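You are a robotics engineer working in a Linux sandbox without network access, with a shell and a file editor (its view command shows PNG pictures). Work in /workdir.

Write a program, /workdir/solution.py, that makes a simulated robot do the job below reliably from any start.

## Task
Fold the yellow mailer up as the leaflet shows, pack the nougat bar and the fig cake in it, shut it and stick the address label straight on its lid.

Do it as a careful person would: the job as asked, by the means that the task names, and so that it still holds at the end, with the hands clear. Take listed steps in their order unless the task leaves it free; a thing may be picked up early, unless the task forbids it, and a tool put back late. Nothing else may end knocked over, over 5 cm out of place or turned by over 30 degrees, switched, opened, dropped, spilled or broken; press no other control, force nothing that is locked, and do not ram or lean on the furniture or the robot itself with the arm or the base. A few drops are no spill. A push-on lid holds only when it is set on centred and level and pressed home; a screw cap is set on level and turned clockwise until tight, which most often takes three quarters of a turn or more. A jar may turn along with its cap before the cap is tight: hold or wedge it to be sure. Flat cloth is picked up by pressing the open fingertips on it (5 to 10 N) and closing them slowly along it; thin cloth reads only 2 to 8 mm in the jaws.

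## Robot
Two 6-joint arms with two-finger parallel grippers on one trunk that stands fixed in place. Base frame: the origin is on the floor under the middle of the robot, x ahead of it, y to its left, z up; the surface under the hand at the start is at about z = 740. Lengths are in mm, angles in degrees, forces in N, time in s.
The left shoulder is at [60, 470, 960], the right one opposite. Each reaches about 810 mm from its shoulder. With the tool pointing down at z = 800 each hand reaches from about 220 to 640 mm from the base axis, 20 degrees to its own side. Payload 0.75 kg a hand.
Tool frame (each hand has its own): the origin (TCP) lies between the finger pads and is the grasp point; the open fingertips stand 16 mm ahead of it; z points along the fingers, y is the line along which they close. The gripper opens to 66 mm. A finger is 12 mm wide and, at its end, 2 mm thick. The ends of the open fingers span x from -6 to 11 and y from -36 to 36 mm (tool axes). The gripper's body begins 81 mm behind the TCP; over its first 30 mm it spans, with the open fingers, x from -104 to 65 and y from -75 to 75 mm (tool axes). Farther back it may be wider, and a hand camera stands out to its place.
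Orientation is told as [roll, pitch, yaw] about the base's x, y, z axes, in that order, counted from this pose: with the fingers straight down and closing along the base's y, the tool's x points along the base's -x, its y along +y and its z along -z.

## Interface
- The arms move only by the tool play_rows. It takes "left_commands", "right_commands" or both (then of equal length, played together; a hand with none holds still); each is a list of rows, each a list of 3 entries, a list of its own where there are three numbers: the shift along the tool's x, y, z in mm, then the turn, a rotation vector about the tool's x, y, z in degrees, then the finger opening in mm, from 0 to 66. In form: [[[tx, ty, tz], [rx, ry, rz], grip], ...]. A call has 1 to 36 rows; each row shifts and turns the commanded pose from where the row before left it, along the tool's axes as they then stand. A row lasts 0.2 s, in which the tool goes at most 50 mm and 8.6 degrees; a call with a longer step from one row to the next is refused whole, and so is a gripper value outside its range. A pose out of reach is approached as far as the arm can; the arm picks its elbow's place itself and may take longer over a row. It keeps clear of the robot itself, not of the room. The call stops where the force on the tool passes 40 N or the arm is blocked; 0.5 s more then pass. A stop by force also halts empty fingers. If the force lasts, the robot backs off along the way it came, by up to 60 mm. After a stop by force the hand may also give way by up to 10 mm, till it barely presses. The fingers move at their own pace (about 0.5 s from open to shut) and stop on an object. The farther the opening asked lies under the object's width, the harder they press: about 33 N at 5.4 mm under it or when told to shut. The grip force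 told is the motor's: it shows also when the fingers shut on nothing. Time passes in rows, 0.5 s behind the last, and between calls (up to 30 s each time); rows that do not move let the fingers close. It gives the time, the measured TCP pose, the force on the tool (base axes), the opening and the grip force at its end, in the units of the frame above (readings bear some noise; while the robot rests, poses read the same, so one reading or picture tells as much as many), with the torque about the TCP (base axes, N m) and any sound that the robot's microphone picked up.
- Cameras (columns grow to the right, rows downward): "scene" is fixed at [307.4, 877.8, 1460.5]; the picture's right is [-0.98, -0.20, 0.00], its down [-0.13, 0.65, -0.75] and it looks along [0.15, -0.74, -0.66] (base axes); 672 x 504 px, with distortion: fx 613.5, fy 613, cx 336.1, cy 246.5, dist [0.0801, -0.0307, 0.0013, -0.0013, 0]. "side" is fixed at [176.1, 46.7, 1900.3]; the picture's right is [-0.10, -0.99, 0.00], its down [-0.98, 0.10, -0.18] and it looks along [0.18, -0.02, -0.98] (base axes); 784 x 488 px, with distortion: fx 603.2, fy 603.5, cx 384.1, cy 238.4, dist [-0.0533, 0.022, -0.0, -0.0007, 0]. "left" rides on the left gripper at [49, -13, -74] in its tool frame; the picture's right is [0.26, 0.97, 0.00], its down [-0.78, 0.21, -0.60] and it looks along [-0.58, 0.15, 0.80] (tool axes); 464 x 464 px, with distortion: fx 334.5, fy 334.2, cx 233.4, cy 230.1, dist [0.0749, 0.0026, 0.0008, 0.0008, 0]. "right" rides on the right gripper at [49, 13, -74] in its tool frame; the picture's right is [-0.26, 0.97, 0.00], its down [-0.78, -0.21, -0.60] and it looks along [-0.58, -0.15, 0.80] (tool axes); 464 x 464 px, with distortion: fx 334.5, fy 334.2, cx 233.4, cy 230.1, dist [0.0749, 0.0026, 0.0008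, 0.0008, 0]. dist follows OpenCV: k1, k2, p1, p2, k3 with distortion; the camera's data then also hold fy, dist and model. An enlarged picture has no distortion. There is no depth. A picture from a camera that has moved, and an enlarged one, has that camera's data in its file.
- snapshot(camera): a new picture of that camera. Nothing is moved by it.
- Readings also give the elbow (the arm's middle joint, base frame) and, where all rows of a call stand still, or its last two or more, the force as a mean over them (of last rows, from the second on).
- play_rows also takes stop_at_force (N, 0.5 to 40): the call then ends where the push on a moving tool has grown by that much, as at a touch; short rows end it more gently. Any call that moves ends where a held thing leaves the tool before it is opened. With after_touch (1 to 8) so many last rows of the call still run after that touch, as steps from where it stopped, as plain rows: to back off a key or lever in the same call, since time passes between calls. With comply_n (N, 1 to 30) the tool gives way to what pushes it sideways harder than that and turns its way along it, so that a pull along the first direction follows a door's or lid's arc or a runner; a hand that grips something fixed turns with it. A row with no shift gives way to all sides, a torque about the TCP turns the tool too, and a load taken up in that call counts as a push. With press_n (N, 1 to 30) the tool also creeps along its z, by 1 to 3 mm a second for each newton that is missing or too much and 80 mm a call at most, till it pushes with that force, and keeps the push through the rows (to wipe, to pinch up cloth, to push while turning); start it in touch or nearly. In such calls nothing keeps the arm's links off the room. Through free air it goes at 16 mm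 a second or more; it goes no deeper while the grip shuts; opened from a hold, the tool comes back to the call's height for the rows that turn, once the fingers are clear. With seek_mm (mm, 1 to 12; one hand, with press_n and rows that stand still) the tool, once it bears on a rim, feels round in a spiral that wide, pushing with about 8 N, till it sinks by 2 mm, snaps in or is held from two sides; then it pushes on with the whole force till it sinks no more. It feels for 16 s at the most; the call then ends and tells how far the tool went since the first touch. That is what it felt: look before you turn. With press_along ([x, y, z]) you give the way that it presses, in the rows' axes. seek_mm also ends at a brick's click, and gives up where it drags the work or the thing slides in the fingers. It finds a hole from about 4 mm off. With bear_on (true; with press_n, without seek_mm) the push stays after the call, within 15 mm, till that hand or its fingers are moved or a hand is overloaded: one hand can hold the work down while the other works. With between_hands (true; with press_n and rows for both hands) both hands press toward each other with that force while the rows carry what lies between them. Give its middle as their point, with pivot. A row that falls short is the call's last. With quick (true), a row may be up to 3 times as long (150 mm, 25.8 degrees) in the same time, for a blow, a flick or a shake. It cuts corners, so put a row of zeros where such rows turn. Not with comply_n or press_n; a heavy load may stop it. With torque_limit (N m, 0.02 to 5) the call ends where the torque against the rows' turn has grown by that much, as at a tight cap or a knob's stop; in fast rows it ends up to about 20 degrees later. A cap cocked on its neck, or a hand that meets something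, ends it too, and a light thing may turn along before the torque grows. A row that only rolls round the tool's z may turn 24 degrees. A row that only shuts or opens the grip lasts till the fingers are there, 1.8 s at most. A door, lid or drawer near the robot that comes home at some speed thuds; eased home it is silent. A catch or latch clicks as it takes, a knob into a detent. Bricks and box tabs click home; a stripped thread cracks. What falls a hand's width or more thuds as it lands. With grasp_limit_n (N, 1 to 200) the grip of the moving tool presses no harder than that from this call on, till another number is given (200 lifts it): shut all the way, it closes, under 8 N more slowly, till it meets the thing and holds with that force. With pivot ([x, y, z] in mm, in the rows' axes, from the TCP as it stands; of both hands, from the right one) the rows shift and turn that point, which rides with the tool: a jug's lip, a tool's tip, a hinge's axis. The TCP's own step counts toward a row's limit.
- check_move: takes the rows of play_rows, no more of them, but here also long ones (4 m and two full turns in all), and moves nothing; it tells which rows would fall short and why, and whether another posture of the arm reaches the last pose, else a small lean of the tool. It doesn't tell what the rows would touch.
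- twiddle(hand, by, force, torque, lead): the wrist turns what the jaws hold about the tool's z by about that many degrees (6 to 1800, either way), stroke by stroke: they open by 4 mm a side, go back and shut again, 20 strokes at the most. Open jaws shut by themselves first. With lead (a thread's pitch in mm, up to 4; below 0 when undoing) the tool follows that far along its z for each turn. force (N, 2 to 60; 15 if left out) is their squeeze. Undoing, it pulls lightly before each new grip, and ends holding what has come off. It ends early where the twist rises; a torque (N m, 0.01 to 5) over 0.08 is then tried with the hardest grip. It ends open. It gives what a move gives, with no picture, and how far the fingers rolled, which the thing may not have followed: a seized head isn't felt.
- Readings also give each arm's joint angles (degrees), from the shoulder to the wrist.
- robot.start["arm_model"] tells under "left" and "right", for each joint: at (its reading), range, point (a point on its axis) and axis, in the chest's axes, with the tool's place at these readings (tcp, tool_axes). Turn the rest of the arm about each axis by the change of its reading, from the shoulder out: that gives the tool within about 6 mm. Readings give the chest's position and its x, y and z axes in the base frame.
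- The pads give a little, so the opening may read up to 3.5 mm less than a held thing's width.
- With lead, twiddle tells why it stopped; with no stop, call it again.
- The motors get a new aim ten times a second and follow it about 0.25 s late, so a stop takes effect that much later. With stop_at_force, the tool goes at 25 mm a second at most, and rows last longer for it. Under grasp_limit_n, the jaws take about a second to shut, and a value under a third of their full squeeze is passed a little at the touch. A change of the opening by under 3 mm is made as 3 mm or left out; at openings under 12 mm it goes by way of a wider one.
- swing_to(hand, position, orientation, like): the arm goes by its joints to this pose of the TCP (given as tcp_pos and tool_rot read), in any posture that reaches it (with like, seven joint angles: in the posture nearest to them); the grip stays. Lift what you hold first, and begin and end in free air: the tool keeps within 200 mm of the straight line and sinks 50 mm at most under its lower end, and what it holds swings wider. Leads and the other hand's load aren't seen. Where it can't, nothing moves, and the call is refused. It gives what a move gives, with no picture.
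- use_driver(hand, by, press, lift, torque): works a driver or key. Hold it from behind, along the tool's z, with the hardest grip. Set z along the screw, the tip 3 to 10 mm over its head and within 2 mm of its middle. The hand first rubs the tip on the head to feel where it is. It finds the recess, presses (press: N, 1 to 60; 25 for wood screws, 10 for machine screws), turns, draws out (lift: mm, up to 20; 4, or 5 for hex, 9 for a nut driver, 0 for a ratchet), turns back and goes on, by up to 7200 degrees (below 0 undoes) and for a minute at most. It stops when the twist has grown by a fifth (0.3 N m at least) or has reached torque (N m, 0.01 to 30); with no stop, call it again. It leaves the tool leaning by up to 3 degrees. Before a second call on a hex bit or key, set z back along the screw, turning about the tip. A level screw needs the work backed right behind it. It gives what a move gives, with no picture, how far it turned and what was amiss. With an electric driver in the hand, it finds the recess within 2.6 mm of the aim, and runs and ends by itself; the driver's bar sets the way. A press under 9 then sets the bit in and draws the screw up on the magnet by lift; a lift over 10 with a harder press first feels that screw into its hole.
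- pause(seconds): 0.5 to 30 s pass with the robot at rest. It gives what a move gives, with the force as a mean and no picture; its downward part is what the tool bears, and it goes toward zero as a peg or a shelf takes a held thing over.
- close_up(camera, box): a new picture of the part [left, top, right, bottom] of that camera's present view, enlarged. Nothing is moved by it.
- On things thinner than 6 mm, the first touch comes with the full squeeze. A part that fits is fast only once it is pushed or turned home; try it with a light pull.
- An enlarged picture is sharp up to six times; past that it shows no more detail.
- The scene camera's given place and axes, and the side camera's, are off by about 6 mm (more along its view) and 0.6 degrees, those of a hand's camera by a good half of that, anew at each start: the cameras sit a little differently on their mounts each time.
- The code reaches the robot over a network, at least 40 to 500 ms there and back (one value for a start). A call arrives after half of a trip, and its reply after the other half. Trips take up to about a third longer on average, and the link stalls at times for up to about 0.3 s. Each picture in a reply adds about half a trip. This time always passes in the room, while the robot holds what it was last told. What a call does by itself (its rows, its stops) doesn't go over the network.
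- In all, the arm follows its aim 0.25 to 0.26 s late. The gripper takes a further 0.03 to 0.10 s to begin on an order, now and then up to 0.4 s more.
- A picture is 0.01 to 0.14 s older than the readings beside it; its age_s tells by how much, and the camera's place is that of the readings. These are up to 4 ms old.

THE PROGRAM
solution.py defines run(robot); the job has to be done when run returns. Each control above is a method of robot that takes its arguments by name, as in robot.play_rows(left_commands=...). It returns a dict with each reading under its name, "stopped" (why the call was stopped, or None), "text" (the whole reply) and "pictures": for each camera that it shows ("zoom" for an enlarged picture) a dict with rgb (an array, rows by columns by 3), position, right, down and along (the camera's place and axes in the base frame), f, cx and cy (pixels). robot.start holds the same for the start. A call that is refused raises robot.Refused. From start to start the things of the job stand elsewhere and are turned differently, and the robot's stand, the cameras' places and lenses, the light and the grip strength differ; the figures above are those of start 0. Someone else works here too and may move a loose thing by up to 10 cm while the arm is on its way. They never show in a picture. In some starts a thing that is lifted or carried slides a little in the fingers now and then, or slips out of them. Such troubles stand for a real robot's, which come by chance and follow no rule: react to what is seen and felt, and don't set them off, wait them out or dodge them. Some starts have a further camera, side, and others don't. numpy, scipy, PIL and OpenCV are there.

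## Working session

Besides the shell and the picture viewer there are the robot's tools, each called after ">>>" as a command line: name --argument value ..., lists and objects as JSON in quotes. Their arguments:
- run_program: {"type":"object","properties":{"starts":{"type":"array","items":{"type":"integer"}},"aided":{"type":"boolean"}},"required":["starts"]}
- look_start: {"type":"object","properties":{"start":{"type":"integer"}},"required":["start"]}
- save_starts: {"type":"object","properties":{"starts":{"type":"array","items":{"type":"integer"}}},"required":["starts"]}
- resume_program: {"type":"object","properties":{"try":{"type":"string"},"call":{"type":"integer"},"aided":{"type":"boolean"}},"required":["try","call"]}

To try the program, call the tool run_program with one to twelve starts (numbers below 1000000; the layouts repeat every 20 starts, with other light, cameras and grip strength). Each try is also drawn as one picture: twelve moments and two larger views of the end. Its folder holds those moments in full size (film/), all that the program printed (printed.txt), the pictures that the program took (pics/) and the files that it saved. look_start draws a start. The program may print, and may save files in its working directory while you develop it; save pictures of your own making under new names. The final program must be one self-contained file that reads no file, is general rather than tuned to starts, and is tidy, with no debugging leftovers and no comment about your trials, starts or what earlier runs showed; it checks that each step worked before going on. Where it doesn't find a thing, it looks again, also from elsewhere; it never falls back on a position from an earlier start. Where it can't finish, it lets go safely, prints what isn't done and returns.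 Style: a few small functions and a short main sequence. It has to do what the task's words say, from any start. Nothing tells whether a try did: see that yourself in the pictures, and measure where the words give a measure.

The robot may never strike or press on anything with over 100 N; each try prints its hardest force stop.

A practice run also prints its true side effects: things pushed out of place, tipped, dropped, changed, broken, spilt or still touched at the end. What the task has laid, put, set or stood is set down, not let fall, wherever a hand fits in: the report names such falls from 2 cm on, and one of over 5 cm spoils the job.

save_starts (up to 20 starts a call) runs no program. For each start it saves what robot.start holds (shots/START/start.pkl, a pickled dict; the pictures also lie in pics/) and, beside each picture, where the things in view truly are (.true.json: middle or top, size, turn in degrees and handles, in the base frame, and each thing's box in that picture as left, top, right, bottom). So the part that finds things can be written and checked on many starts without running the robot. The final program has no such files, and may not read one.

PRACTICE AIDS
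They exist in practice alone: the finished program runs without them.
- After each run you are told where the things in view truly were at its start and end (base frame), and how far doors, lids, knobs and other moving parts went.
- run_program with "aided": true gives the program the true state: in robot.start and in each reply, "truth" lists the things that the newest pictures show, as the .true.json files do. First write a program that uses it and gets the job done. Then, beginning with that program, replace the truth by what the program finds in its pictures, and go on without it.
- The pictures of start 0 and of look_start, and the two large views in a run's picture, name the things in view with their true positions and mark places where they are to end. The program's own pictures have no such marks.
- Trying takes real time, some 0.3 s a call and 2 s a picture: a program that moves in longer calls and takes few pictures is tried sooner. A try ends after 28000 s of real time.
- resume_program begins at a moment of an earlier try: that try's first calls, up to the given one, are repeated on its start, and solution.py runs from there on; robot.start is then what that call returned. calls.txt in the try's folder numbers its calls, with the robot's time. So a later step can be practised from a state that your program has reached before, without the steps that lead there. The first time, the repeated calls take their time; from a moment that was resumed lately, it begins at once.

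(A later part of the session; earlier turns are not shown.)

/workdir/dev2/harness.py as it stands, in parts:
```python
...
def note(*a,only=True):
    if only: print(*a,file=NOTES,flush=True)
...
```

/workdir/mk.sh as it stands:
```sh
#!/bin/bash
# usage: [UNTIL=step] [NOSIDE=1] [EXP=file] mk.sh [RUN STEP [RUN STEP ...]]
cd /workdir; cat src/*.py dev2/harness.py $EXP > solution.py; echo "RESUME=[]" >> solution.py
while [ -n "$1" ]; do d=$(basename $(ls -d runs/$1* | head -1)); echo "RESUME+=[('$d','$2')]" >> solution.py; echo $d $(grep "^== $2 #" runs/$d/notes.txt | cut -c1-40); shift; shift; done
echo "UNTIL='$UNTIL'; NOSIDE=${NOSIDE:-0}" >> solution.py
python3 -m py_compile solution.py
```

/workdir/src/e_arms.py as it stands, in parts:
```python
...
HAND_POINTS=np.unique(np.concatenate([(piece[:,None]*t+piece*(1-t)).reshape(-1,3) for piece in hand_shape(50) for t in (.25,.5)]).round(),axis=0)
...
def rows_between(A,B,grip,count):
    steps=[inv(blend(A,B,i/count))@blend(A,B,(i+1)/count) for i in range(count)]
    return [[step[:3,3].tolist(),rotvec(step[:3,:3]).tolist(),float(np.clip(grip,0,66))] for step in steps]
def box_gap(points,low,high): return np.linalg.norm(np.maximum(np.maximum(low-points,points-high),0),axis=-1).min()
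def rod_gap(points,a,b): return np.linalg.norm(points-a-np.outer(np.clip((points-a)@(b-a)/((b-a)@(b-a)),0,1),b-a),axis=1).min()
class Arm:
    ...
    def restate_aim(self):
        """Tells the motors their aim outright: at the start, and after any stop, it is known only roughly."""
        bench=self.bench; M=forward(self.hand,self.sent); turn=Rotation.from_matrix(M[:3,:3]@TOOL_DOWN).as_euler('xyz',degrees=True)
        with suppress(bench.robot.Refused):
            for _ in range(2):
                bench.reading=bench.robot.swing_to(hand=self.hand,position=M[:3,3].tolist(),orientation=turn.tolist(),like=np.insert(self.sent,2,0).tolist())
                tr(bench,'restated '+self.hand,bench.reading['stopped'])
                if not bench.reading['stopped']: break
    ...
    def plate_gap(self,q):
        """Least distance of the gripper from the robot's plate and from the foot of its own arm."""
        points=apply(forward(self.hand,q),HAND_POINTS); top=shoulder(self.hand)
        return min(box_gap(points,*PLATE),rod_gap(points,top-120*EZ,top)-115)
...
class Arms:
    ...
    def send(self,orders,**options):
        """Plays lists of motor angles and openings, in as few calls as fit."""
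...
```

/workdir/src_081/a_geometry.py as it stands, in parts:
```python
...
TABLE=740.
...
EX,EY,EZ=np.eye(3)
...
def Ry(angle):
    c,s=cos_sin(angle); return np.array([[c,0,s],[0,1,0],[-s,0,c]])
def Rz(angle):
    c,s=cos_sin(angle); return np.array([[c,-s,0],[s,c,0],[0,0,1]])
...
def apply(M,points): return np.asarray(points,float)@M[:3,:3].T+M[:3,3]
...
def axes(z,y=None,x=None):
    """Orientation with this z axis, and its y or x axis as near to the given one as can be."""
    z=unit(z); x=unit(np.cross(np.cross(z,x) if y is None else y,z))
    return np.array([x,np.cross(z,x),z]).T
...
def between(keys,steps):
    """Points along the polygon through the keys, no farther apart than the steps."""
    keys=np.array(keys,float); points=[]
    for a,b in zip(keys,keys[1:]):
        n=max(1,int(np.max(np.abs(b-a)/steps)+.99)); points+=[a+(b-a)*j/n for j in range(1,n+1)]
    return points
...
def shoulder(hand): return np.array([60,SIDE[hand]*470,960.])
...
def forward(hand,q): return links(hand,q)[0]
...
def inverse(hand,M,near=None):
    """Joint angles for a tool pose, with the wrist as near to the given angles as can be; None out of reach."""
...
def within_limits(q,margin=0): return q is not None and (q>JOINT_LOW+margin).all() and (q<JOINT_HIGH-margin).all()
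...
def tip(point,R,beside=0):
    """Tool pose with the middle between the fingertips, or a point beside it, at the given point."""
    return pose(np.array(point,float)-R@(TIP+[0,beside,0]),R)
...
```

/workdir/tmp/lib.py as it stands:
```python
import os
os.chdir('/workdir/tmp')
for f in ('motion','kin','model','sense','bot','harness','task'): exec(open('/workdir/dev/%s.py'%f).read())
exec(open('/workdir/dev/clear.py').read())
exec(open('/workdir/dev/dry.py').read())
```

```bash
cd /workdir && for d in runs/07[6-9]* runs/08[01]*; do if grep -q "^== cake" $d/notes.txt; then echo "$d: $(sed -n '/^== cake/,/^== shut/p' $d/notes.txt | grep "^spot\|TROUBLE" | awk '{printf "%s|", substr($0,1,52)}' | sed 's/spot fig cake/C/g; s/spot nougat bar/N/g' | cut -c1-420)"; fi; done | grep "3:\|[0-9]7:\|8:" | cut -c1-460
```

```text
runs/077_start108: C #351 scsi 0.97 [398 475 758  17] e[1 2|C #353 le 1.00 [396 478 758  17] e[-1  5|C #357 le 0.95 [394 477 758  17] e[-3  4|N #387 scsi 0.98 [475 325 757 -25] e[-|N #389 le 1.00 [475 328 757 -25] e[-1 |N #393 le 0.86 [474 329 757 -25] e[-2 |
runs/077_start118: C #374 scsi 1.00 [233 333 758 -73] e[ 0 |TROUBLE the fig cake is no longer where it was #374 |C #413 scsi 1.00 [234 333 758 -74] e[ 1 |TROUBLE the fig cake is no longer where it was #413 |C #449 scsi 1.00 [234 333 758 -73] e[ 1 |TROUBLE the fig cake is no longer where it was #449 |C #484 scsi 1.00 [234 333 758 -73] e[ 1 |TROUBLE the fig cake is no longer where it was #484 |
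runs/078_start127: C #393 scsi 1.00 [308 385 758 -15] e[ 0 |C #395 le 1.00 [308 384 758 -15] e[ 0 -2|C #399 le 0.86 [307 385 758 -16] e[-1 -1|TROUBLE the fig cake is not in the fingers #409 fron|C #433 scsi 1.00 [308 382 758 -17] e[ 0 |C #435 le 1.00 [309 381 758 -16] e[ 1 -2|C #439 le 0.86 [308 381 758 -16] e[ 0 -2|N #468 scsi 0.89 [451 322 757 -69] e[ |N #470 le 1.00 [450 322 757 -69] e[-1 |N #474 le 0.86 [450 322 757 -69] e[-1 |
runs/080_start113: C #369 scsi 0.05 [371 327 758 -83] e[-20|C #371 le 1.00 [392 320 758  62] e[ 1 -1|C #373 le 1.00 [393 320 758  61] e[ 2 -1|C #377 le 0.95 [393 320 758  61] e[ 2 -1|TROUBLE the fig cake is not in the fingers #385 fron|C #396 scsi 1.00 [391 321 758  61] e[ 1 |C #398 le 1.00 [391 321 758  61] e[ 1 -1|C #402 le 0.95 [391 321 758  61] e[ 1 -1|N #434 scsi 1.00 [374 492 757 -62] e[ |N #436 le 1.00 [375 491 757 -62] e[ 3 |N 
runs/080_start117: C #437 scsi 0.69 [366 353 758   4] e[-1 |C #439 le 1.00 [366 353 758   4] e[-1 -3|C #443 le 0.95 [365 352 758   4] e[-2 -4|N #476 scsi 0.67 [233 468 757   7] e[-|N #478 le 0.94 [236 468 757   7] e[ 0 |TROUBLE an arm fell short of its aim #479 front=89 b|N #490 scsi 0.67 [233 468 757   7] e[-|N #492 le 0.90 [235 468 757   7] e[-1 |TROUBLE an arm fell short of its aim #493 front=89 b|N #504 scsi 0.65 [233 468 757   7] 
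runs/080_start143: C #449 scsi 1.00 [238 415 758  26] e[ 0 |C #451 le 0.90 [238 416 758  26] e[ 0 -3|C #454 le 0.70 [237 417 758  26] e[-1 -2|TROUBLE an arm fell short of its aim #455 front=90 b|C #466 scsi 1.00 [238 415 758  26] e[ 0 |C #468 le 1.00 [239 416 758  27] e[ 1 -3|C #472 le 0.75 [237 416 758  26] e[-1 -3|TROUBLE an arm fell short of its aim #473 front=90 b|C #484 scsi 1.00 [238 415 758  27] e[ 0 |C #486 le 1.00 [239 416 758
runs/081_start153: C #408 sc 0.29 [387 361 758 -33] e[  0  |C #410 le 1.00 [390 319 758  56] e[ 3 -4|C #412 le 1.00 [390 320 758  56] e[ 3 -3|C #416 le 0.95 [390 320 758  56] e[ 3 -3|N #443 sc 0.86 [378 486 757 -62] e[ 6 |N #445 le 1.00 [376 490 757 -62] e[ 4 |N #449 le 0.86 [376 489 757 -62] e[ 4 |
runs/081_start157: C #448 scsi 1.00 [364 353 758   4] e[-3 |C #450 le 1.00 [364 353 758   5] e[-3 -3|C #452 le 0.95 [363 353 758   4] e[-4 -3|TROUBLE the fig cake is not in the fingers #460 fron|C #473 scsi 1.00 [367 353 758   5] e[-1 |C #475 le 1.00 [366 353 758   6] e[-2 -3|C #479 le 0.95 [365 353 758   5] e[-3 -3|N #507 scsi 0.94 [234 468 757   7] e[-|N #509 le 0.45 [235 470 757   5] e[-1 |N #511 le 0.72 [255 471 757   7] e[19 |N #5
runs/081_start158: C #355 scsi 0.69 [229 336 758 -74] e[-4 |C #357 le 1.00 [228 337 758 -73] e[-5  3|TROUBLE an arm fell short of its aim #359 front=89 b|TROUBLE an arm fell short of its aim #360 front=89 b|TROUBLE an arm fell short of its aim #361 front=89 b|TROUBLE an arm fell short of its aim #362 front=89 b|TROUBLE an arm fell short of its aim #363 front=89 b|TROUBLE an arm fell short of its aim #364 front=89 b|
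runs/081_start163: C #337 sc 1.00 [238 417 758  27] e[ 0 -2|C #339 le 1.00 [238 418 758  27] e[ 0 -1|C #343 le 0.80 [236 417 758  27] e[-2 -2|C #358 sc 0.67 [306 417 758  27] e[ 0 -2|C #360 le 1.00 [306 418 758  28] e[ 0 -1|C #364 le 0.86 [305 418 758  28] e[-1 -1|N #392 sc 1.00 [447 484 757 -52] e[-2 |N #394 le 1.00 [448 485 757 -52] e[-1 |N #398 le 0.86 [448 484 757 -52] e[-1 |
```

```bash
cd /workdir && ls runs/081_start158/pics | tail -8; ls runs/081_start158/film; cat dev2/lk.py; ls exp2; cat exp2/lift.py | head -30
```

```text
390_left.json
390_left.png
397_zoom.json
397_zoom.png
398_zoom.json
398_zoom.png
400_left.json
400_left.png
00_0s.png
01_29s.png
02_66s.png
03_101s.png
04_137s.png
05_175s.png
06_217s.png
07_272s.png
08_342s.png
09_423s.png
10_531s.png
11_651s.png
"""lk.py RUN calls(comma) [size cols cams nodots]"""
exec(open('/workdir/dev2/lib.py').read())
A=sys.argv+['']*5; L={l['call']:l for l in looks(A[1])}; ims=[]
for n in A[2].split(','):
    l=L[int(n)]
    for d in l['cams']:
        if A[5] and d['name'][:2] not in A[5]: continue
        im=block_overlay(cam_of(d),l['block'],int(A[3] or 330)) if 'block' in l else overlay(cam_of(d),Mailer(*l['seen']),int(A[3] or 330),dots=not A[6]); cv2.putText(im,n+' '+l['tag']+' '+d['name'],(3,12),0,.4,(255,255,255),1); ims.append(im)
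sheet(ims,int(A[4] or 4))
inj1.py
lift.py
tare.py
x1.py
import inspect
def variant(t,old=False,sk=20):
    if old: return (t,2,-8,-3,30),(t,-sk,-8,-3,30),(18,-sk,13,-3,30),(22,-sk,13,-3,30)
    return (t,-2,8,8,30),(t,sk,8,8,30),(max(16,t+2),sk,-12,8,30),(20,sk-2,-11,8,30)
class Lifted(Exception): pass
_lead=lead_front
def lead_front(end,*keys):
    _lead(end,*keys)
    if keys[-1][-1]==3: raise Lifted
def lift_exp(end):
    global UPRIGHT,ROLLED,TURNED,UNDER_EDGE
    bench=end.bench; V=[(5,),(10,),(14,)]; k=int(bench.robot.start['left_tcp_pos'][0]*10)
    for i in range(6):
        v=V[(i+k)%3]; UPRIGHT,ROLLED,TURNED,UNDER_EDGE=variant(*v); place_blank(bench)
        try: lift_edge(end)
        except Lifted: note('RESULT',v,'ok' if TRUTH.get('front',0)>6 else 'LATE',TRUTH.get('front'),'g %.1f'%end.near.squeeze())
        except Trouble as t: note('RESULT',v,'FAIL',str(t)[:150])
        try:
            end.near.go(at_front(end,polar(72,10,1.4),*UNDER_EDGE),step=6); bench.go({arm:Aim(arm.aim()) for arm in bench.arms.values()}); bench.go({arm:Aim(shift(0,0,50)@arm.aim()) for arm in bench.arms.values()})
        except Trouble as t: note('TROUBLE',t)
        for arm in bench.arms.values(): arm.park()
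        end['front']=0; bench.look('flat')
    raise Done
raise_front=lift_exp
```

View /workdir/runs/081_start158/film/11_651s.png

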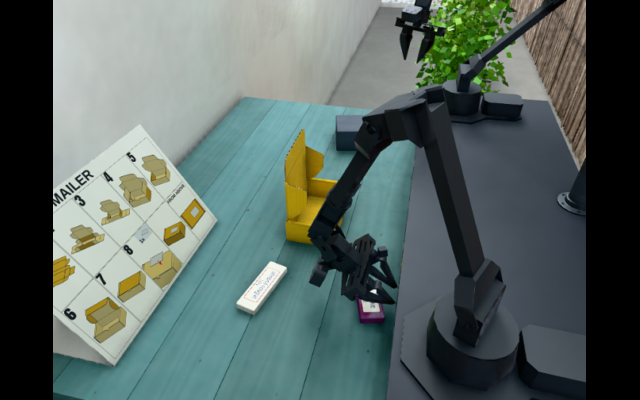

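```bash
cd /workdir && cat > exp2/body.py <<'E'
import re
def survey(bench):
    arm=bench.arms['left']; arm.restate_aim(); robot=bench.robot
    base=axes(-EZ,y=EY)
    kinds=[('t%d r%d w%d'%(t,r,w),Ry(t)@base@Rz(r),w) for t,r,w in ((45,0,40),(45,0,0),(30,0,0),(60,0,0),(20,180,0),(35,180,0),(30,90,0),(45,90,0),(0,90,66),(15,90,66),(25,90,66),(0,0,66),(0,180,66),(22,0,66))]
    for name,R,w in kinds:
        out=[]
        for y in (337,450):
            q0=inverse('left',tip([290,y,TABLE+100],R))
            if not within_limits(q0): out.append('y%d limits'%y); continue
            bench.send({arm:[(q,w) for q in between([arm.sent,q0],[3.5,3.5,4,7,7,8])]})
            for h in (9,35):
                xs=np.arange(290,135,-5); poses=[forward('left',arm.sent)]+[tip([x,y,TABLE+h],R) for x in xs]
                rows=[rows_between(a,b,w,1)[0] for a,b in zip(poses,poses[1:])]
                t=robot.check_move(left_commands=rows)['text']; m=re.search(r'rows? (\d+)',t)
                if name==kinds[0][0] and h==9: note(t[:500])
                if m and 'short' in t:
                    i=int(m.group(1))-1; q=inverse('left',poses[i+1]); out.append('y%d h%d x%d gap%s %s'%(y,h,xs[i],None if q is None else round(arm.plate_gap(q)),'B' if 'body' in t[:300] else '?'))
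                else: out.append('y%d h%d free'%(y,h))
        note(name,out)
    raise Done
E
EXP=exp2/body.py ./mk.sh
```

```text
(no output)
```

>>> run_program --starts '[18]'

```text
start 18: the program ran to its end; ended at 83 s after 81 calls; force stops 0; side effects: none; picture: runs/086_start18/film.png
truly, at the start (base frame, mm): yellow mailer middle [332.0, 57.0, 741.0], turned -64.0 degrees; nougat bar middle [465.0, 350.0, 748.0], turned 77.0 degrees; yellow mailer inside top [335.0, 59.0, 743.0], turned -64.0 degrees; fig cake middle [233.0, 334.0, 749.0], turned 106.0 degrees; address label middle [331.0, -349.0, 816.0], turned -76.0 degrees; yellow mailer right outer wall middle [388.0, -58.0, 741.0], turned to -0.0 degrees (shut 90.0, open 0.0); yellow mailer right front ear middle [306.0, -90.0, 741.0], turned to -0.0 degrees (shut 90.0, open 0.0); yellow mailer right wall top middle [402.0, -87.0, 741.0], turned to 0.0 degrees (shut 90.0, open 0.0); yellow mailer right inner wall middle [417.0, -116.0, 741.0], turned to 0.0 degrees (shut 90.0, open 0.0); yellow mailer right back ear middle [463.0, -13.0, 741.0], turned to 0.0 degrees (shut 90.0, open 0.0); yellow mailer front wall middle [252.0, 19.0, 741.0], turned to 0.0 degrees (shut 90.0, open 0.0); yellow mailer back wall middle [411.0, 96.0, 741.0], turned to -0.0 degrees (shut 90.0, open 0.0); yellow mailer right lid wing middle [538.0, 37.0, 741.0], turned to 0.0 degrees (shut 90.0, open 0.0); yellow mailer left back ear middle [357.0, 205.0, 741.0], turned to 0.0 degrees (shut 90.0, open 0.0); yellow mailer lid middle [489.0, 135.0, 741.0], turned to -0.0 degrees (shut 90.0, open 0.0); yellow mailer left front ear middle [200.0, 128.0, 741.0], turned to -0.0 degrees (shut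 90.0, open 0.0)
truly, at the end (base frame, mm): yellow mailer middle [332.0, 57.0, 741.0], turned -64.0 degrees; nougat bar middle [465.0, 350.0, 748.0], turned 77.0 degrees; yellow mailer inside top [335.0, 59.0, 743.0], turned -64.0 degrees; fig cake middle [233.0, 334.0, 749.0], turned 106.0 degrees; address label middle [331.0, -349.0, 816.0], turned -76.0 degrees; yellow mailer right outer wall middle [388.0, -58.0, 741.0], turned to -0.0 degrees (shut 90.0, open 0.0); yellow mailer right front ear middle [306.0, -90.0, 741.0], turned to -0.0 degrees (shut 90.0, open 0.0); yellow mailer left inner wall middle [247.0, 231.0, 741.0], turned to 0.0 degrees (shut 90.0, open 0.0); yellow mailer right wall top middle [402.0, -87.0, 741.0], turned to 0.0 degrees (shut 90.0, open 0.0); yellow mailer right inner wall middle [417.0, -116.0, 741.0], turned to 0.0 degrees (shut 90.0, open 0.0); yellow mailer right back ear middle [463.0, -13.0, 741.0], turned to 0.0 degrees (shut 90.0, open 0.0); yellow mailer front wall middle [252.0, 19.0, 741.0], turned to 0.0 degrees (shut 90.0, open 0.0); yellow mailer left wall top middle [261.0, 202.0, 741.0], turned to 0.0 degrees (shut 90.0, open 0.0); yellow mailer left back ear middle [357.0, 205.0, 741.0], turned to 0.0 degrees (shut 90.0, open 0.0); yellow mailer left lid wing middle [442.0, 233.0, 741.0], turned to 0.0 degrees (shut 90.0, open 0.0); yellow mailer back wall middle [411.0, 96.0, 741.0], turned to -0.0 degrees (shut 90.0, open 0.0)
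truly, parts that move: yellow mailer right outer wall turns from 90 (shut) to 0 (open) degrees: -0 at the start, -0 to -0 on the way, -0 at the end; yellow mailer right front ear turns from 90 (shut) to 0 (open) degrees: -0 at the start, -0 to -0 on the way, -0 at the end; yellow mailer right wall top turns from 90 (shut) to 0 (open) degrees: 0 at the start, 0 to 0 on the way, 0 at the end; yellow mailer right inner wall turns from 90 (shut) to 0 (open) degrees: 0 at the start, 0 to 0 on the way, 0 at the end; yellow mailer right back ear turns from 90 (shut) to 0 (open) degrees: 0 at the start, 0 to 0 on the way, 0 at the end; yellow mailer front wall turns from 90 (shut) to 0 (open) degrees: 0 at the start, 0 to 0 on the way, 0 at the end; yellow mailer back wall turns from 90 (shut) to 0 (open) degrees: -0 at the start, -0 to -0 on the way, -0 at the end; yellow mailer right lid wing turns from 90 (shut) to 0 (open) degrees: 0 at the start, 0 to 0 on the way, 0 at the end
```

```bash
cd /workdir; cat runs/086_start18/notes.txt | cut -c1-600
```

```text
== survey #0 t 0.0 wall 0 pic 0 rows 0 cpu 1
 . restated left #1  L e[0 0 0] w66.0 g0 R e[0 0 0] w66.0 g0  None
left hand would fall short: row 26, 27, 28, 29, 30, 31 (row 26: the arm would meet the robot's body; short by 4.0 mm and 0.0 degrees; no clear posture reaches the last pose from here)
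left hand would fall short: row 26, 27, 28, 29, 30, 31 (row 26: the arm would meet the robot's body; short by 4.0 mm and 0.0 degrees; no clear posture reaches the last pose from here)
t45 r0 w40 ['y337 h9 x165 gap15 B', 'y337 h35 x175 gap18 B', 'y450 h9 x165 gap8 B', 'y450 h35 x175 gap12 B']
t45 r0 w0 ['y337 h9 x165 gap15 B', 'y337 h35 x175 gap18 B', 'y450 h9 x165 gap8 B', 'y450 h35 x175 gap12 B']
t30 r0 w0 ['y337 h9 x170 gap6 B', 'y337 h35 x180 gap13 B', 'y450 h9 x170 gap-14 B', 'y450 h35 x180 gap-4 B']
t60 r0 w0 ['y337 h9 x155 gap28 B', 'y337 h35 x175 gap26 B', 'y450 h9 x155 gap11 B', 'y450 h35 x175 gap12 B']
t20 r180 w0 ['y337 h9 x175 gap0 B', 'y337 h35 x175 gap0 B', 'y450 limits']
t35 r180 w0 ['y337 h9 x170 gap9 B', 'y337 h35 x180 gap11 B', 'y450 limits']
t30 r90 w0 ['y337 h9 x170 gap0 B', 'y337 h35 x175 gap0 B', 'y450 h9 x185 gap-10 B', 'y450 h35 x175 gap-20 B']
t45 r90 w0 ['y337 h9 x165 gap0 B', 'y337 h35 x175 gap0 B', 'y450 h9 x165 gap-8 B', 'y450 h35 x175 gap-9 B']
t0 r90 w66 ['y337 h9 x245 gap0 B', 'y337 h35 x230 gap5 B', 'y450 h9 x245 gap-6 B', 'y450 h35 x240 gap-11 B']
t15 r90 w66 ['y337 h9 x215 gap9 B', 'y337 h35 x215 gap9 B', 'y450 h9 x215 gap-10 B', 'y450 h35 x215 gap-10 B']
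t25 r90 w66 ['y337 h9 x205 gap11 B', 'y337 h35 x205 gap10 B', 'y450 h9 x205 gap0 B', 'y450 h35 x205 gap0 B']
t0 r0 w66 ['y337 h9 x225 gap0 B', 'y337 h35 x195 gap0 B', 'y450 h9 x225 gap-11 B', 'y450 h35 x225 gap-11 B']
t0 r180 w66 ['y337 h9 x200 gap-2 B', 'y337 h35 x200 gap-2 B', 'y450 h9 x275 gap-17 B', 'y450 h35 x265 gap-27 B']
t22 r0 w66 ['y337 h9 x175 gap0 B', 'y337 h35 x180 gap8 B', 'y450 h9 x185 gap-14 B', 'y450 h35 x180 gap-19 B']
DONE
```

```bash
cd /workdir && cat > tmp/t6.py <<'E'
import sys,re; sys.path.insert(0,'/workdir/dev2')
from lib import *
D=[]
for l in open('/workdir/runs/086_start18/notes.txt'):
    m=re.match(r't(\d+) r(\d+) w(\d+)',l)
    if not m: continue
    t,r,w=map(int,m.groups())
    for y,h,x in re.findall(r'y(\d+) h(\d+) x(\d+)',l):
        M=tip([int(x)+2.5,int(y),TABLE+int(h)],Ry(t)@axes(-EZ,y=EY)@Rz(r)); D.append((t,r,w,int(y),int(h),int(x),apply(M,HAND_POINTS)))
top=shoulder('left')
for z0 in (815,800,790,780,770):
  for rad in (115,104):
    g=np.array([min(box_gap(p,np.array([-200,-700,z0]),np.array([172,700,845])),rod_gap(p,top-120*EZ,top)-rad) for *_,p in D])
    print(z0,rad,g.round().astype(int).tolist())
E
python3 tmp/t6.py
```

```text
815 115 [17, 20, 11, 14, 17, 20, 11, 14, 6, 16, -12, -2, 31, 27, 13, 14, 0, 0, 11, 14, 0, 0, -8, -18, 0, 0, -6, -6, 0, 8, -3, -8, 12, 12, -7, -7, 13, 13, 2, 2, 0, 0, -9, -9, -1, -1, -15, -25, 1, 11, -12, -17]
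815 104 [17, 20, 17, 20, 17, 20, 17, 20, 6, 16, -1, 9, 31, 27, 24, 25, 0, 0, 11, 14, 0, 0, 0, -7, 0, 0, 0, 0, 0, 8, 0, 3, 12, 12, 4, 4, 13, 13, 13, 13, 0, 0, 0, 2, 0, 0, -4, -14, 1, 11, -1, -6]
800 115 [17, 13, 11, 13, 17, 13, 11, 13, 6, 12, -12, -2, 21, 17, 13, 14, 0, 0, 7, 11, 0, 0, -8, -18, 0, 0, -6, -6, 0, 8, -3, -8, 12, 12, -7, -7, 13, 12, 2, 2, 0, 0, -9, -9, -1, -1, -15, -25, 1, 9, -12, -17]
800 104 [17, 13, 17, 13, 17, 13, 17, 13, 6, 12, -1, 9, 21, 17, 21, 17, 0, 0, 7, 11, 0, 0, 0, -7, 0, 0, 0, 0, 0, 8, 0, 3, 12, 12, 4, 4, 13, 12, 13, 12, 0, 0, 0, 2, 0, 0, -4, -14, 1, 9, -1, -6]
790 115 [12, 7, 11, 7, 12, 7, 11, 7, 6, 9, -12, -2, 14, 9, 13, 9, 0, 0, 6, 9, 0, 0, -8, -18, 0, 0, -6, -6, 0, 8, -3, -8, 12, 12, -7, -7, 13, 11, 2, 2, 0, 0, -9, -9, -1, -1, -15, -25, 1, 7, -12, -17]
790 104 [12, 7, 12, 7, 12, 7, 12, 7, 6, 9, -1, 9, 14, 9, 14, 9, 0, 0, 6, 9, 0, 0, 0, -7, 0, 0, 0, 0, 0, 8, 0, 3, 12, 12, 4, 4, 13, 11, 13, 11, 0, 0, 0, 2, 0, 0, -4, -14, 1, 7, -1, -6]
780 115 [7, 2, 7, 2, 7, 2, 7, 2, 5, 6, -12, -2, 7, 2, 7, 2, 0, 0, 3, 6, 0, 0, -8, -18, 0, 0, -6, -6, 0, 8, -3, -8, 12, 12, -7, -7, 12, 11, 2, 2, 0, 0, -9, -9, -1, -1, -15, -25, 1, 6, -12, -17]
780 104 [7, 2, 7, 2, 7, 2, 7, 2, 5, 6, -1, 6, 7, 2, 7, 2, 0, 0, 3, 6, 0, 0, 0, -7, 0, 0, 0, 0, 0, 8, 0, 3, 12, 12, 4, 4, 12, 11, 12, 11, 0, 0, 0, 2, 0, 0, -4, -14, 1, 6, -1, -6]
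770 115 [2, 1, 2, 1, 2, 1, 2, 1, 2, 5, -12, -2, 1, 2, 1, 2, 0, 0, 1, 6, 0, 0, -8, -18, 0, 0, -6, -6, 0, 8, -3, -8, 12, 12, -7, -7, 11, 11, 2, 2, 0, 0, -9, -9, -1, -1, -15, -25, 1, 5, -12, -17]
770 104 [2, 1, 2, 1, 2, 1, 2, 1, 2, 5, -1, 5, 1, 2, 1, 2, 0, 0, 1, 6, 0, 0, 0, -7, 0, 0, 0, 0, 0, 8, 0, 3, 12, 12, 4, 4, 11, 11, 11, 11, 0, 0, 0, 2, 0, 0, -4, -14, 1, 5, -1, -6]
```

```bash
cd /workdir && cat src/b_mailer.py src/c_vision.py
```

```text
CARD=2.8
def mirrored(outline): return [(-x,y) for x,y in outline[::-1]]
def cutting_pattern():
    """For each panel: its parent, a point on their crease, the crease's axis and the outline in the flat blank."""
    middle={'base':(None,None,None,[(98.2,-59),(98.2,59)]),
        'front':('base',(0,-59),(-1,0),[(0,-108.5),(5,-109.8),(8.7,-113.5),(10,-118.5),(95,-118.5),(95,-59)]),
        'back':('base',(0,59),(1,0),[(95,59),(95,118)]),
        'lid':('back',(0,118),(1,0),[(87,118),(87,232.5)]),
        'tuck':('lid',(0,232.5),(1,0),[(82.3,232.5),(82.3,264.5),(80.8,272.2),(76.4,278.6),(70,283),(62.3,284.5)])}
    ear=[(95,62),(145.7,62),(149.7,66),(149.7,99.5),(124,113.7),(95,115.5)]
    ends={'outer':('base',[(98.2,-60.4),(157.2,-60.4),(157.2,60.4),(98.2,60.4)]),
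        'top':('outer',[(157.2,-56.2),(164,-56.2),(164,56.2),(157.2,56.2)]),
        'inner':('top',[(164,-56.2),(220.6,-53),(220.6,53),(164,56.2)]),
        'back ear':('back',ear),'front ear':('front',[(x,-y) for x,y in ear[::-1]]),
        'wing':('lid',[(87,119.5),(95,121.5),(104,126.5),(113,134.5),(123,147),(136.5,167.5),(136.5,207),(87,225)])}
    panels={name:(*crease,half+mirrored(half)) for name,(*crease,half) in middle.items()}
    for end in HANDS:
        for name,(parent,outline) in ends.items():
            parent=parent if parent in middle else f'{end} {parent}'; sign=-SIDE[end]
            panels[f'{end} {name}']=(parent,(sign*outline[0][0],0),(0,-sign),outline if sign>0 else mirrored(outline))
    return panels
PANELS=cutting_pattern()
NAMES=list(PANELS)
def panel_poses(angles):
    """Where each panel's part of the flat blank has got to, in the mailer's frame."""
    poses={'base':np.eye(4)}
    for name in NAMES[1:]:
        parent,point,axis,_=PANELS[name]; turn=(Rx if axis[0] else Ry)(sum(axis)*angles[name])
        poses[name]=poses[parent]@about([*point,CARD/2],turn)
    return poses
def lineage(name): return [name]+lineage(PANELS[name][0]) if name else []
HANGS_ON=np.array([[other in lineage(name) for other in NAMES[1:]] for name in NAMES])
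def draw_sheet():
    sheet=np.full((1280,1280),-1,np.int16)
    for i,name in enumerate(NAMES): cv2.fillPoly(sheet,[np.round(np.array(PANELS[name][3])*2+640).astype(np.int32)],i)
    return sheet
SHEET=draw_sheet()
def panel_at(points):
    """Number of the panel at each point of the flat blank, -1 beside it."""
    cell=np.clip(points[...,:2]*2+640.5,0,1279).astype(int); return SHEET[cell[...,1],cell[...,0]]
def outline_marks(step=5):
    """Points along all outlines: their panel, place, outward direction, and the panel beyond them (-1 at a cut edge)."""
    marks=[]
    for i,name in enumerate(NAMES):
        outline=np.c_[PANELS[name][3],np.full(len(PANELS[name][3]),CARD/2)]
        for a,b in zip(outline,np.roll(outline,-1,0)):
            n=int(np.linalg.norm(b-a)/step); marks+=[(i,a+(b-a)*(j+.5)/n,np.cross(unit(b-a),EZ)) for j in range(n)]
    panel,place,outward=map(np.array,zip(*marks)); return panel,place,outward,panel_at(place+outward*.9)
MARK_PANEL,MARK_PLACE,MARK_OUT,MARK_BEYOND=outline_marks()
FACE_PLACE=corners(np.arange(-217,220,14),np.arange(-112,285,14),[CARD/2])
FACE_PLACE=FACE_PLACE[panel_at(FACE_PLACE)>=0]
class Mailer:
    """What is believed of the mailer: its pose, the angle of each crease and how doubtful that is."""
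    def __init__(self,where,angles=None):
        self.pose=where; self.angles=dict(angles or dict.fromkeys(NAMES[1:],0.)); self.doubt=dict.fromkeys(NAMES[1:],.5)
    def bend(self,name,angle,doubt=10.):
        self.angles[name]=float(angle); self.doubt[name]=doubt
    def frames(self): return self.pose@np.array(list(panel_poses(self.angles).values()))
    def points(self):
        """Points spread over all its panels."""
        frames=self.frames()[panel_at(FACE_PLACE)]
        return np.einsum('nij,nj->ni',frames[:,:3,:3],FACE_PLACE)+frames[:,:3,3]
class Camera:
    """A picture with its lens, the place it was taken from, and the pixels that the robot itself may cover."""
    def __init__(self,picture):
        self.rgb=picture['rgb'].astype(np.float32); self.size=np.array(self.rgb.shape[1::-1])
        self.focal=np.array([picture['f'],picture.get('fy',picture['f'])]); self.centre=np.array([picture['cx'],picture['cy']])
        self.distortion=np.array(picture.get('dist',np.zeros(5)),float); self.hidden=np.zeros(self.rgb.shape[:2],np.uint8)
        self.pose=pose(picture['position'],axes(picture['along'],x=picture['right'])); self.play=1.
    def project(self,points,where=None):
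        local=apply(inv(self.pose if where is None else where),points); depth=np.maximum(local[...,2],1e-3)
        x,y=np.clip(local[...,0]/depth,-9,9),np.clip(local[...,1]/depth,-9,9); r=np.minimum(x*x+y*y,1.3)
        k1,k2,p1,p2,k3=self.distortion; gain=1+r*(k1+r*(k2+r*k3))
        return np.stack([x*gain+2*p1*x*y+p2*(r+2*x*x),y*gain+2*p2*x*y+p1*(r+2*y*y)],-1)*self.focal+self.centre
    def hide(self,piece,margin=5):
        depth=apply(inv(self.pose),piece)[:,2]; ahead=depth>10
        if ahead.sum()>2:
            hull=cv2.convexHull(self.project(piece[ahead]).astype(np.int32)); rim=int(2*margin*self.focal[0]/max(depth.max(),100))
            cv2.fillPoly(self.hidden,[hull],1); cv2.polylines(self.hidden,[hull],True,1,rim+1)
    def sample(self,points,where=None):
        """Colour at each point, and whether the picture shows that point."""
        pixels=self.project(points,where).astype(np.float32); shape=pixels.shape[:-1]
        pixels=np.resize(pixels,(pixels.size//2000+1,1000,2)); count=int(np.prod(shape))
        colour=cv2.remap(self.rgb,pixels,None,cv2.INTER_LINEAR).reshape(-1,3)[:count]
        hidden=cv2.remap(self.hidden,pixels,None,cv2.INTER_NEAREST,borderValue=1).ravel()[:count]
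        return colour.reshape(*shape,3),hidden.reshape(shape)==0
def yellowness(colour): return (colour[...,:2].min(-1)-colour[...,2])/(colour.sum(-1)+30)
def like_card(colour): return np.clip((yellowness(colour)-.12)/.08,0,1)
def like_table(colour):
    red,green,blue=np.moveaxis(colour/(colour.sum(-1,keepdims=True)+30),-1,0)
    return np.clip(np.minimum(2*green-red-blue-.05,green-red-.01)/.04,0,1)
def bare_table(colour,picture):
    """Whether colours are those of the table in a picture, in light or shade; dark things mirror its green, but more dimly."""
    green=lambda colour:(2*colour[...,1]-colour[...,0]-colour[...,2])/(colour.sum(-1)+10)
    table=picture[like_table(picture)>.9]
    if len(table)<100: return np.zeros(colour.shape[:-1],bool)
    return (like_table(colour)>.6)&(green(colour)>.72*np.median(green(table)))&(colour.sum(-1)>.41*np.median(table.sum(-1)))
def like_goods(colour): return 1-np.maximum(like_table(colour),like_card(colour))
def like_paper(colour): return np.clip((colour.min(-1)-95)/60,0,1)*like_goods(colour)
def like_cream(colour): return np.clip((colour.min(-1)-50)/30,0,1)*like_goods(colour)
def like_purple(colour): return np.clip((colour[...,::2].min(-1)-colour[...,1])/(colour.sum(-1)+30)/.04-.25,0,1)
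def card_ahead(frames,eye,targets,skip=-1):
    """How far the rays from the eye go till they meet card, as a share of the way to their targets."""
    nearest=np.full(len(targets),np.inf)
    for i,frame in enumerate(frames):
        start=apply(inv(frame),eye); way=(targets-eye)@frame[:3,:3]
        for face in (.3,CARD-.3):
            t=(face-start[2])/(way[:,2]+1e-9); met=(panel_at(start+way*t[:,None])==i)&(t>0)&(skip!=i)
            nearest=np.where(met,np.minimum(nearest,t),nearest)
    return nearest
def visible_edges(frames,eye):
    """Marks on the outline of the faces turned to the eye: panel, place, direction along and across the edge, and kind.

    The kind is 0 before the background, 1 where the cut edge shows beyond the mark, 2 before more card.
    """
    R=frames[MARK_PANEL,:3,:3]; place=np.einsum('nij,nj->ni',R,MARK_PLACE)+frames[MARK_PANEL,:3,3]
    out=np.einsum('nij,nj->ni',R,MARK_OUT); normal=R[:,:,2]; along=np.cross(normal,out); sight=unit(eye-place)
    across=unit(np.cross(along,sight)); across*=np.sign((across*out).sum(1))[:,None]; cut=MARK_BEYOND<0
    place=place+CARD/2*np.where(cut[:,None],normal*np.sign((normal*sight).sum(1))[:,None],across)
    distance=np.linalg.norm(place-eye,axis=1); free=card_ahead(frames,eye,place,MARK_PANEL)>1-3/distance
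    backed=np.isfinite(card_ahead(frames,eye,place+4*across)); faced=np.isfinite(card_ahead(frames,eye,place-2.5*across))
    kind=np.where(backed,np.where((out*sight).sum(1)>.35,1,2),0); keep=free&faced&(cut|~backed)
    return MARK_PANEL[keep],place[keep],along[keep],across[keep],kind[keep]
def edge_offsets(camera,where,place,along,across,kind,reach):
    """How far across each edge the picture shows it, how sure that is, and whether the place is in view at all."""
    offset=np.linspace(-1,1,31)*reach[:,None]; half=np.maximum(.9*np.linalg.norm(place-where[:3,3],axis=1)/camera.focal[0],np.maximum(reach/12,.6))
    def beside(side):
        points=place[:,None]+across[:,None]*(offset+side*half[:,None])[...,None]
        colour,shown=camera.sample(points[:,:,None]+along[:,None,None]*np.array([-1.7,0,1.7])[:,None],where)
        return colour.mean(2),shown.all(2)
    (inside,shown),(outside,_),(deep,_),(far,clear)=beside(-1),beside(1),beside(-2),beside(2)
    level=lambda colour:colour[...,:2].mean(-1)-colour[...,2]
    drop=(level(inside)-level(outside))/(np.maximum(level(deep),level(far)).clip(0)+12)
    paler=np.clip((yellowness(deep)-yellowness(far))/.2,0,1); kind=kind[:,None]
    strength=np.select([kind==0,kind==1],[drop.clip(0)*paler,drop.clip(0)*(.5+.5*paler)],np.abs(drop)*.8)
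    strength=(strength*(yellowness(deep)>.16)*shown*clear)**2
    weight=strength*np.exp(-2*(offset/reach[:,None])**2); best=weight.argmax(1)[:,None]
    near=np.abs(offset-np.take_along_axis(offset,best,1))<=1.5*half[:,None]
    found=(offset*strength*near).sum(1)/((strength*near).sum(1)+1e-9); peak=np.take_along_axis(strength,best,1)[:,0]
    return found,peak/(peak+.04)*(weight*near).sum(1)/(weight.sum(1)+1e-9),shown[:,15]&clear[:,15]
def edge_slopes(frames,panel,place,across):
    """How far each mark moves across its edge with the mailer's shift, its turn and each crease's angle."""
    arms=[np.cross(place-frames[0,:3,3],across)]
    for i,name in enumerate(NAMES[1:],1):
        _,point,axis,_=PANELS[name]; lever=np.cross(place-apply(frames[i],[*point,CARD/2]),across)
        arms.append((lever@frames[i,:3,:2]@axis*HANGS_ON[panel,i-1])[:,None])
    return np.c_[across,np.radians(np.hstack(arms))]
class Fit:
    """The mailer's model fitted to its edges in some pictures; doubt is the spread of the belief it starts from."""
    def __init__(self,cameras,belief,doubt):
        self.cameras=cameras; self.belief=belief; self.own=len(doubt)
        self.doubt=np.r_[doubt,np.repeat([camera.play for camera in cameras],3)]; self.change=np.zeros(len(self.doubt))
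        for share in (1,1,.6,.6,.35,.2,.1,.05,0): self.improve(share)
    def mailer(self):
        angles={name:self.belief.angles[name]+change for name,change in zip(NAMES[1:],self.change[6:])}
        return Mailer(nudge(self.belief.pose,self.change),angles)
    def measure(self,share):
        frames=self.mailer().frames(); rows=[]
        for k,camera in enumerate(self.cameras):
            columns=slice(self.own+3*k,self.own+3*k+3); where=shift(*self.change[columns])@camera.pose
            panel,place,along,across,kind=visible_edges(frames,where[:3,3])
            slope=np.zeros((len(place),len(self.doubt))); slope[:,:self.own]=edge_slopes(frames,panel,place,across); slope[:,columns]=-across
            reach=np.minimum(2.5+2.2*share*np.linalg.norm(slope*self.doubt,axis=1),35)
            found,sure,shown=edge_offsets(camera,where,place,along,across,kind,reach)
            rows.append([column[shown] for column in (slope,found,sure,reach,panel,kind)])
        return [np.concatenate(column) for column in zip(*rows)]
    def improve(self,share):
        slope,found,sure,reach,panel,kind=self.measure(share); step=np.zeros(len(self.doubt))
        base=.25*sure*np.where(kind>0,.5 if share<.5 else .1,1)
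        for narrow in (.5,.25,.18,.18):
            spread=np.maximum(reach*narrow,.7); weight=base/(1+((found-slope@step)/spread)**2)**2/np.maximum(reach/8,.7)**2
            information=slope.T*weight@slope+np.diag(self.doubt**-2.)
            step=np.linalg.solve(information,slope.T@(weight*found)-self.change/self.doubt**2)
        self.change+=step; self.covariance=np.linalg.inv(information); self.spread=np.sqrt(np.diag(self.covariance))
        self.matched=(sure>.4)&(np.abs(found-slope@step)<1.5); self.panel=panel; self.kind=kind
    def score(self):
        """Share of the outline in view that the pictures bear out."""
        return self.matched[self.kind==0].sum()/((self.kind==0).sum()+8)
    def differs(self,other):
        mine,theirs=self.mailer().angles,other.mailer().angles
        return any(abs(mine[name]-theirs[name])>20 for name in mine)
    def support(self):
        """How much the marks speak for this fit; edges before more card show less often, and so count less."""
        return (self.matched*np.array([1,.6,.27])[self.kind]-np.array([.5,.25,.07])[self.kind]).sum()
def best_pose(rate,guess,reach,step,turn,turn_step):
    """Tries the poses on a grid in the plane of a guess; gives the best rating and its pose."""
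    grid=lambda limit,size:np.arange(-int(limit/size),int(limit/size)+1)*size
    offsets=corners(grid(reach,step),grid(reach,step),[0])@guess[:3,:3].T; found=[]
    for yaw in grid(turn,turn_step):
        turned=guess@about([0,0,0],Rz(yaw)); ratings=rate(turned,offsets)-1e-5*(np.linalg.norm(offsets,axis=1)+abs(yaw))
        found.append((ratings.max(),shift(*offsets[ratings.argmax()])@turned))
    return max(found,key=lambda entry:entry[0])
def search_mailer(cameras,belief,reach,turn):
    """Pose near the believed one at which the mailer's panels cover card and no table in the pictures."""
    points=apply(inv(belief.pose),belief.points())[::2]
    def rate(where,offsets):
        samples=[camera.sample(apply(where,points)+offsets[:,None]) for camera in cameras]
        return sum(((like_card(colour)-like_table(colour))*shown).mean(1) for colour,shown in samples)
    return best_pose(rate,best_pose(rate,belief.pose,reach,16,turn,8)[1],12,4,6,2)[1]
def rate_block(cameras,size,likeness,margin):
    """Rates poses of a block's top by how the pictures change across its silhouette: 1 is a perfect match."""
    half=np.array(size)/2; along=np.linspace(-.85,.85,7); out=np.repeat([EX,EY,-EX,-EY],len(along),0)
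    rim=(out+np.cross(EZ,out)*np.tile(along,4)[:,None])*half
    def rate(where,offsets):
        total=seen=0
        for camera in cameras:
            facing=((apply(inv(where),camera.pose[:3,3])-rim)*out).sum(1)>0; edge=rim-np.outer(facing,EZ)*size[2]
            (inside,shown),(outside,clear)=[camera.sample(apply(where,edge+side*margin*out)+offsets[:,None]) for side in (-1,1)]
            total=total+((likeness(inside)-likeness(outside))*shown*clear).sum(1); seen=seen+(shown*clear).sum(1)
        return total/np.maximum(seen,.75*len(rim))
    return rate
def find_block(cameras,size,likeness,guess,reach,turn):
    """Rating and pose of the top of a block near a guess."""
    for margin,step in ((7,8),(3,3),(1.5,1),(1,.4)):
        guess=best_pose(rate_block(cameras,size,likeness,margin),guess,reach,step,turn,step)[1]; reach=turn=1.3*step
    return rate_block(cameras,size,likeness,5)(guess,np.zeros((1,3)))[0],guess
```

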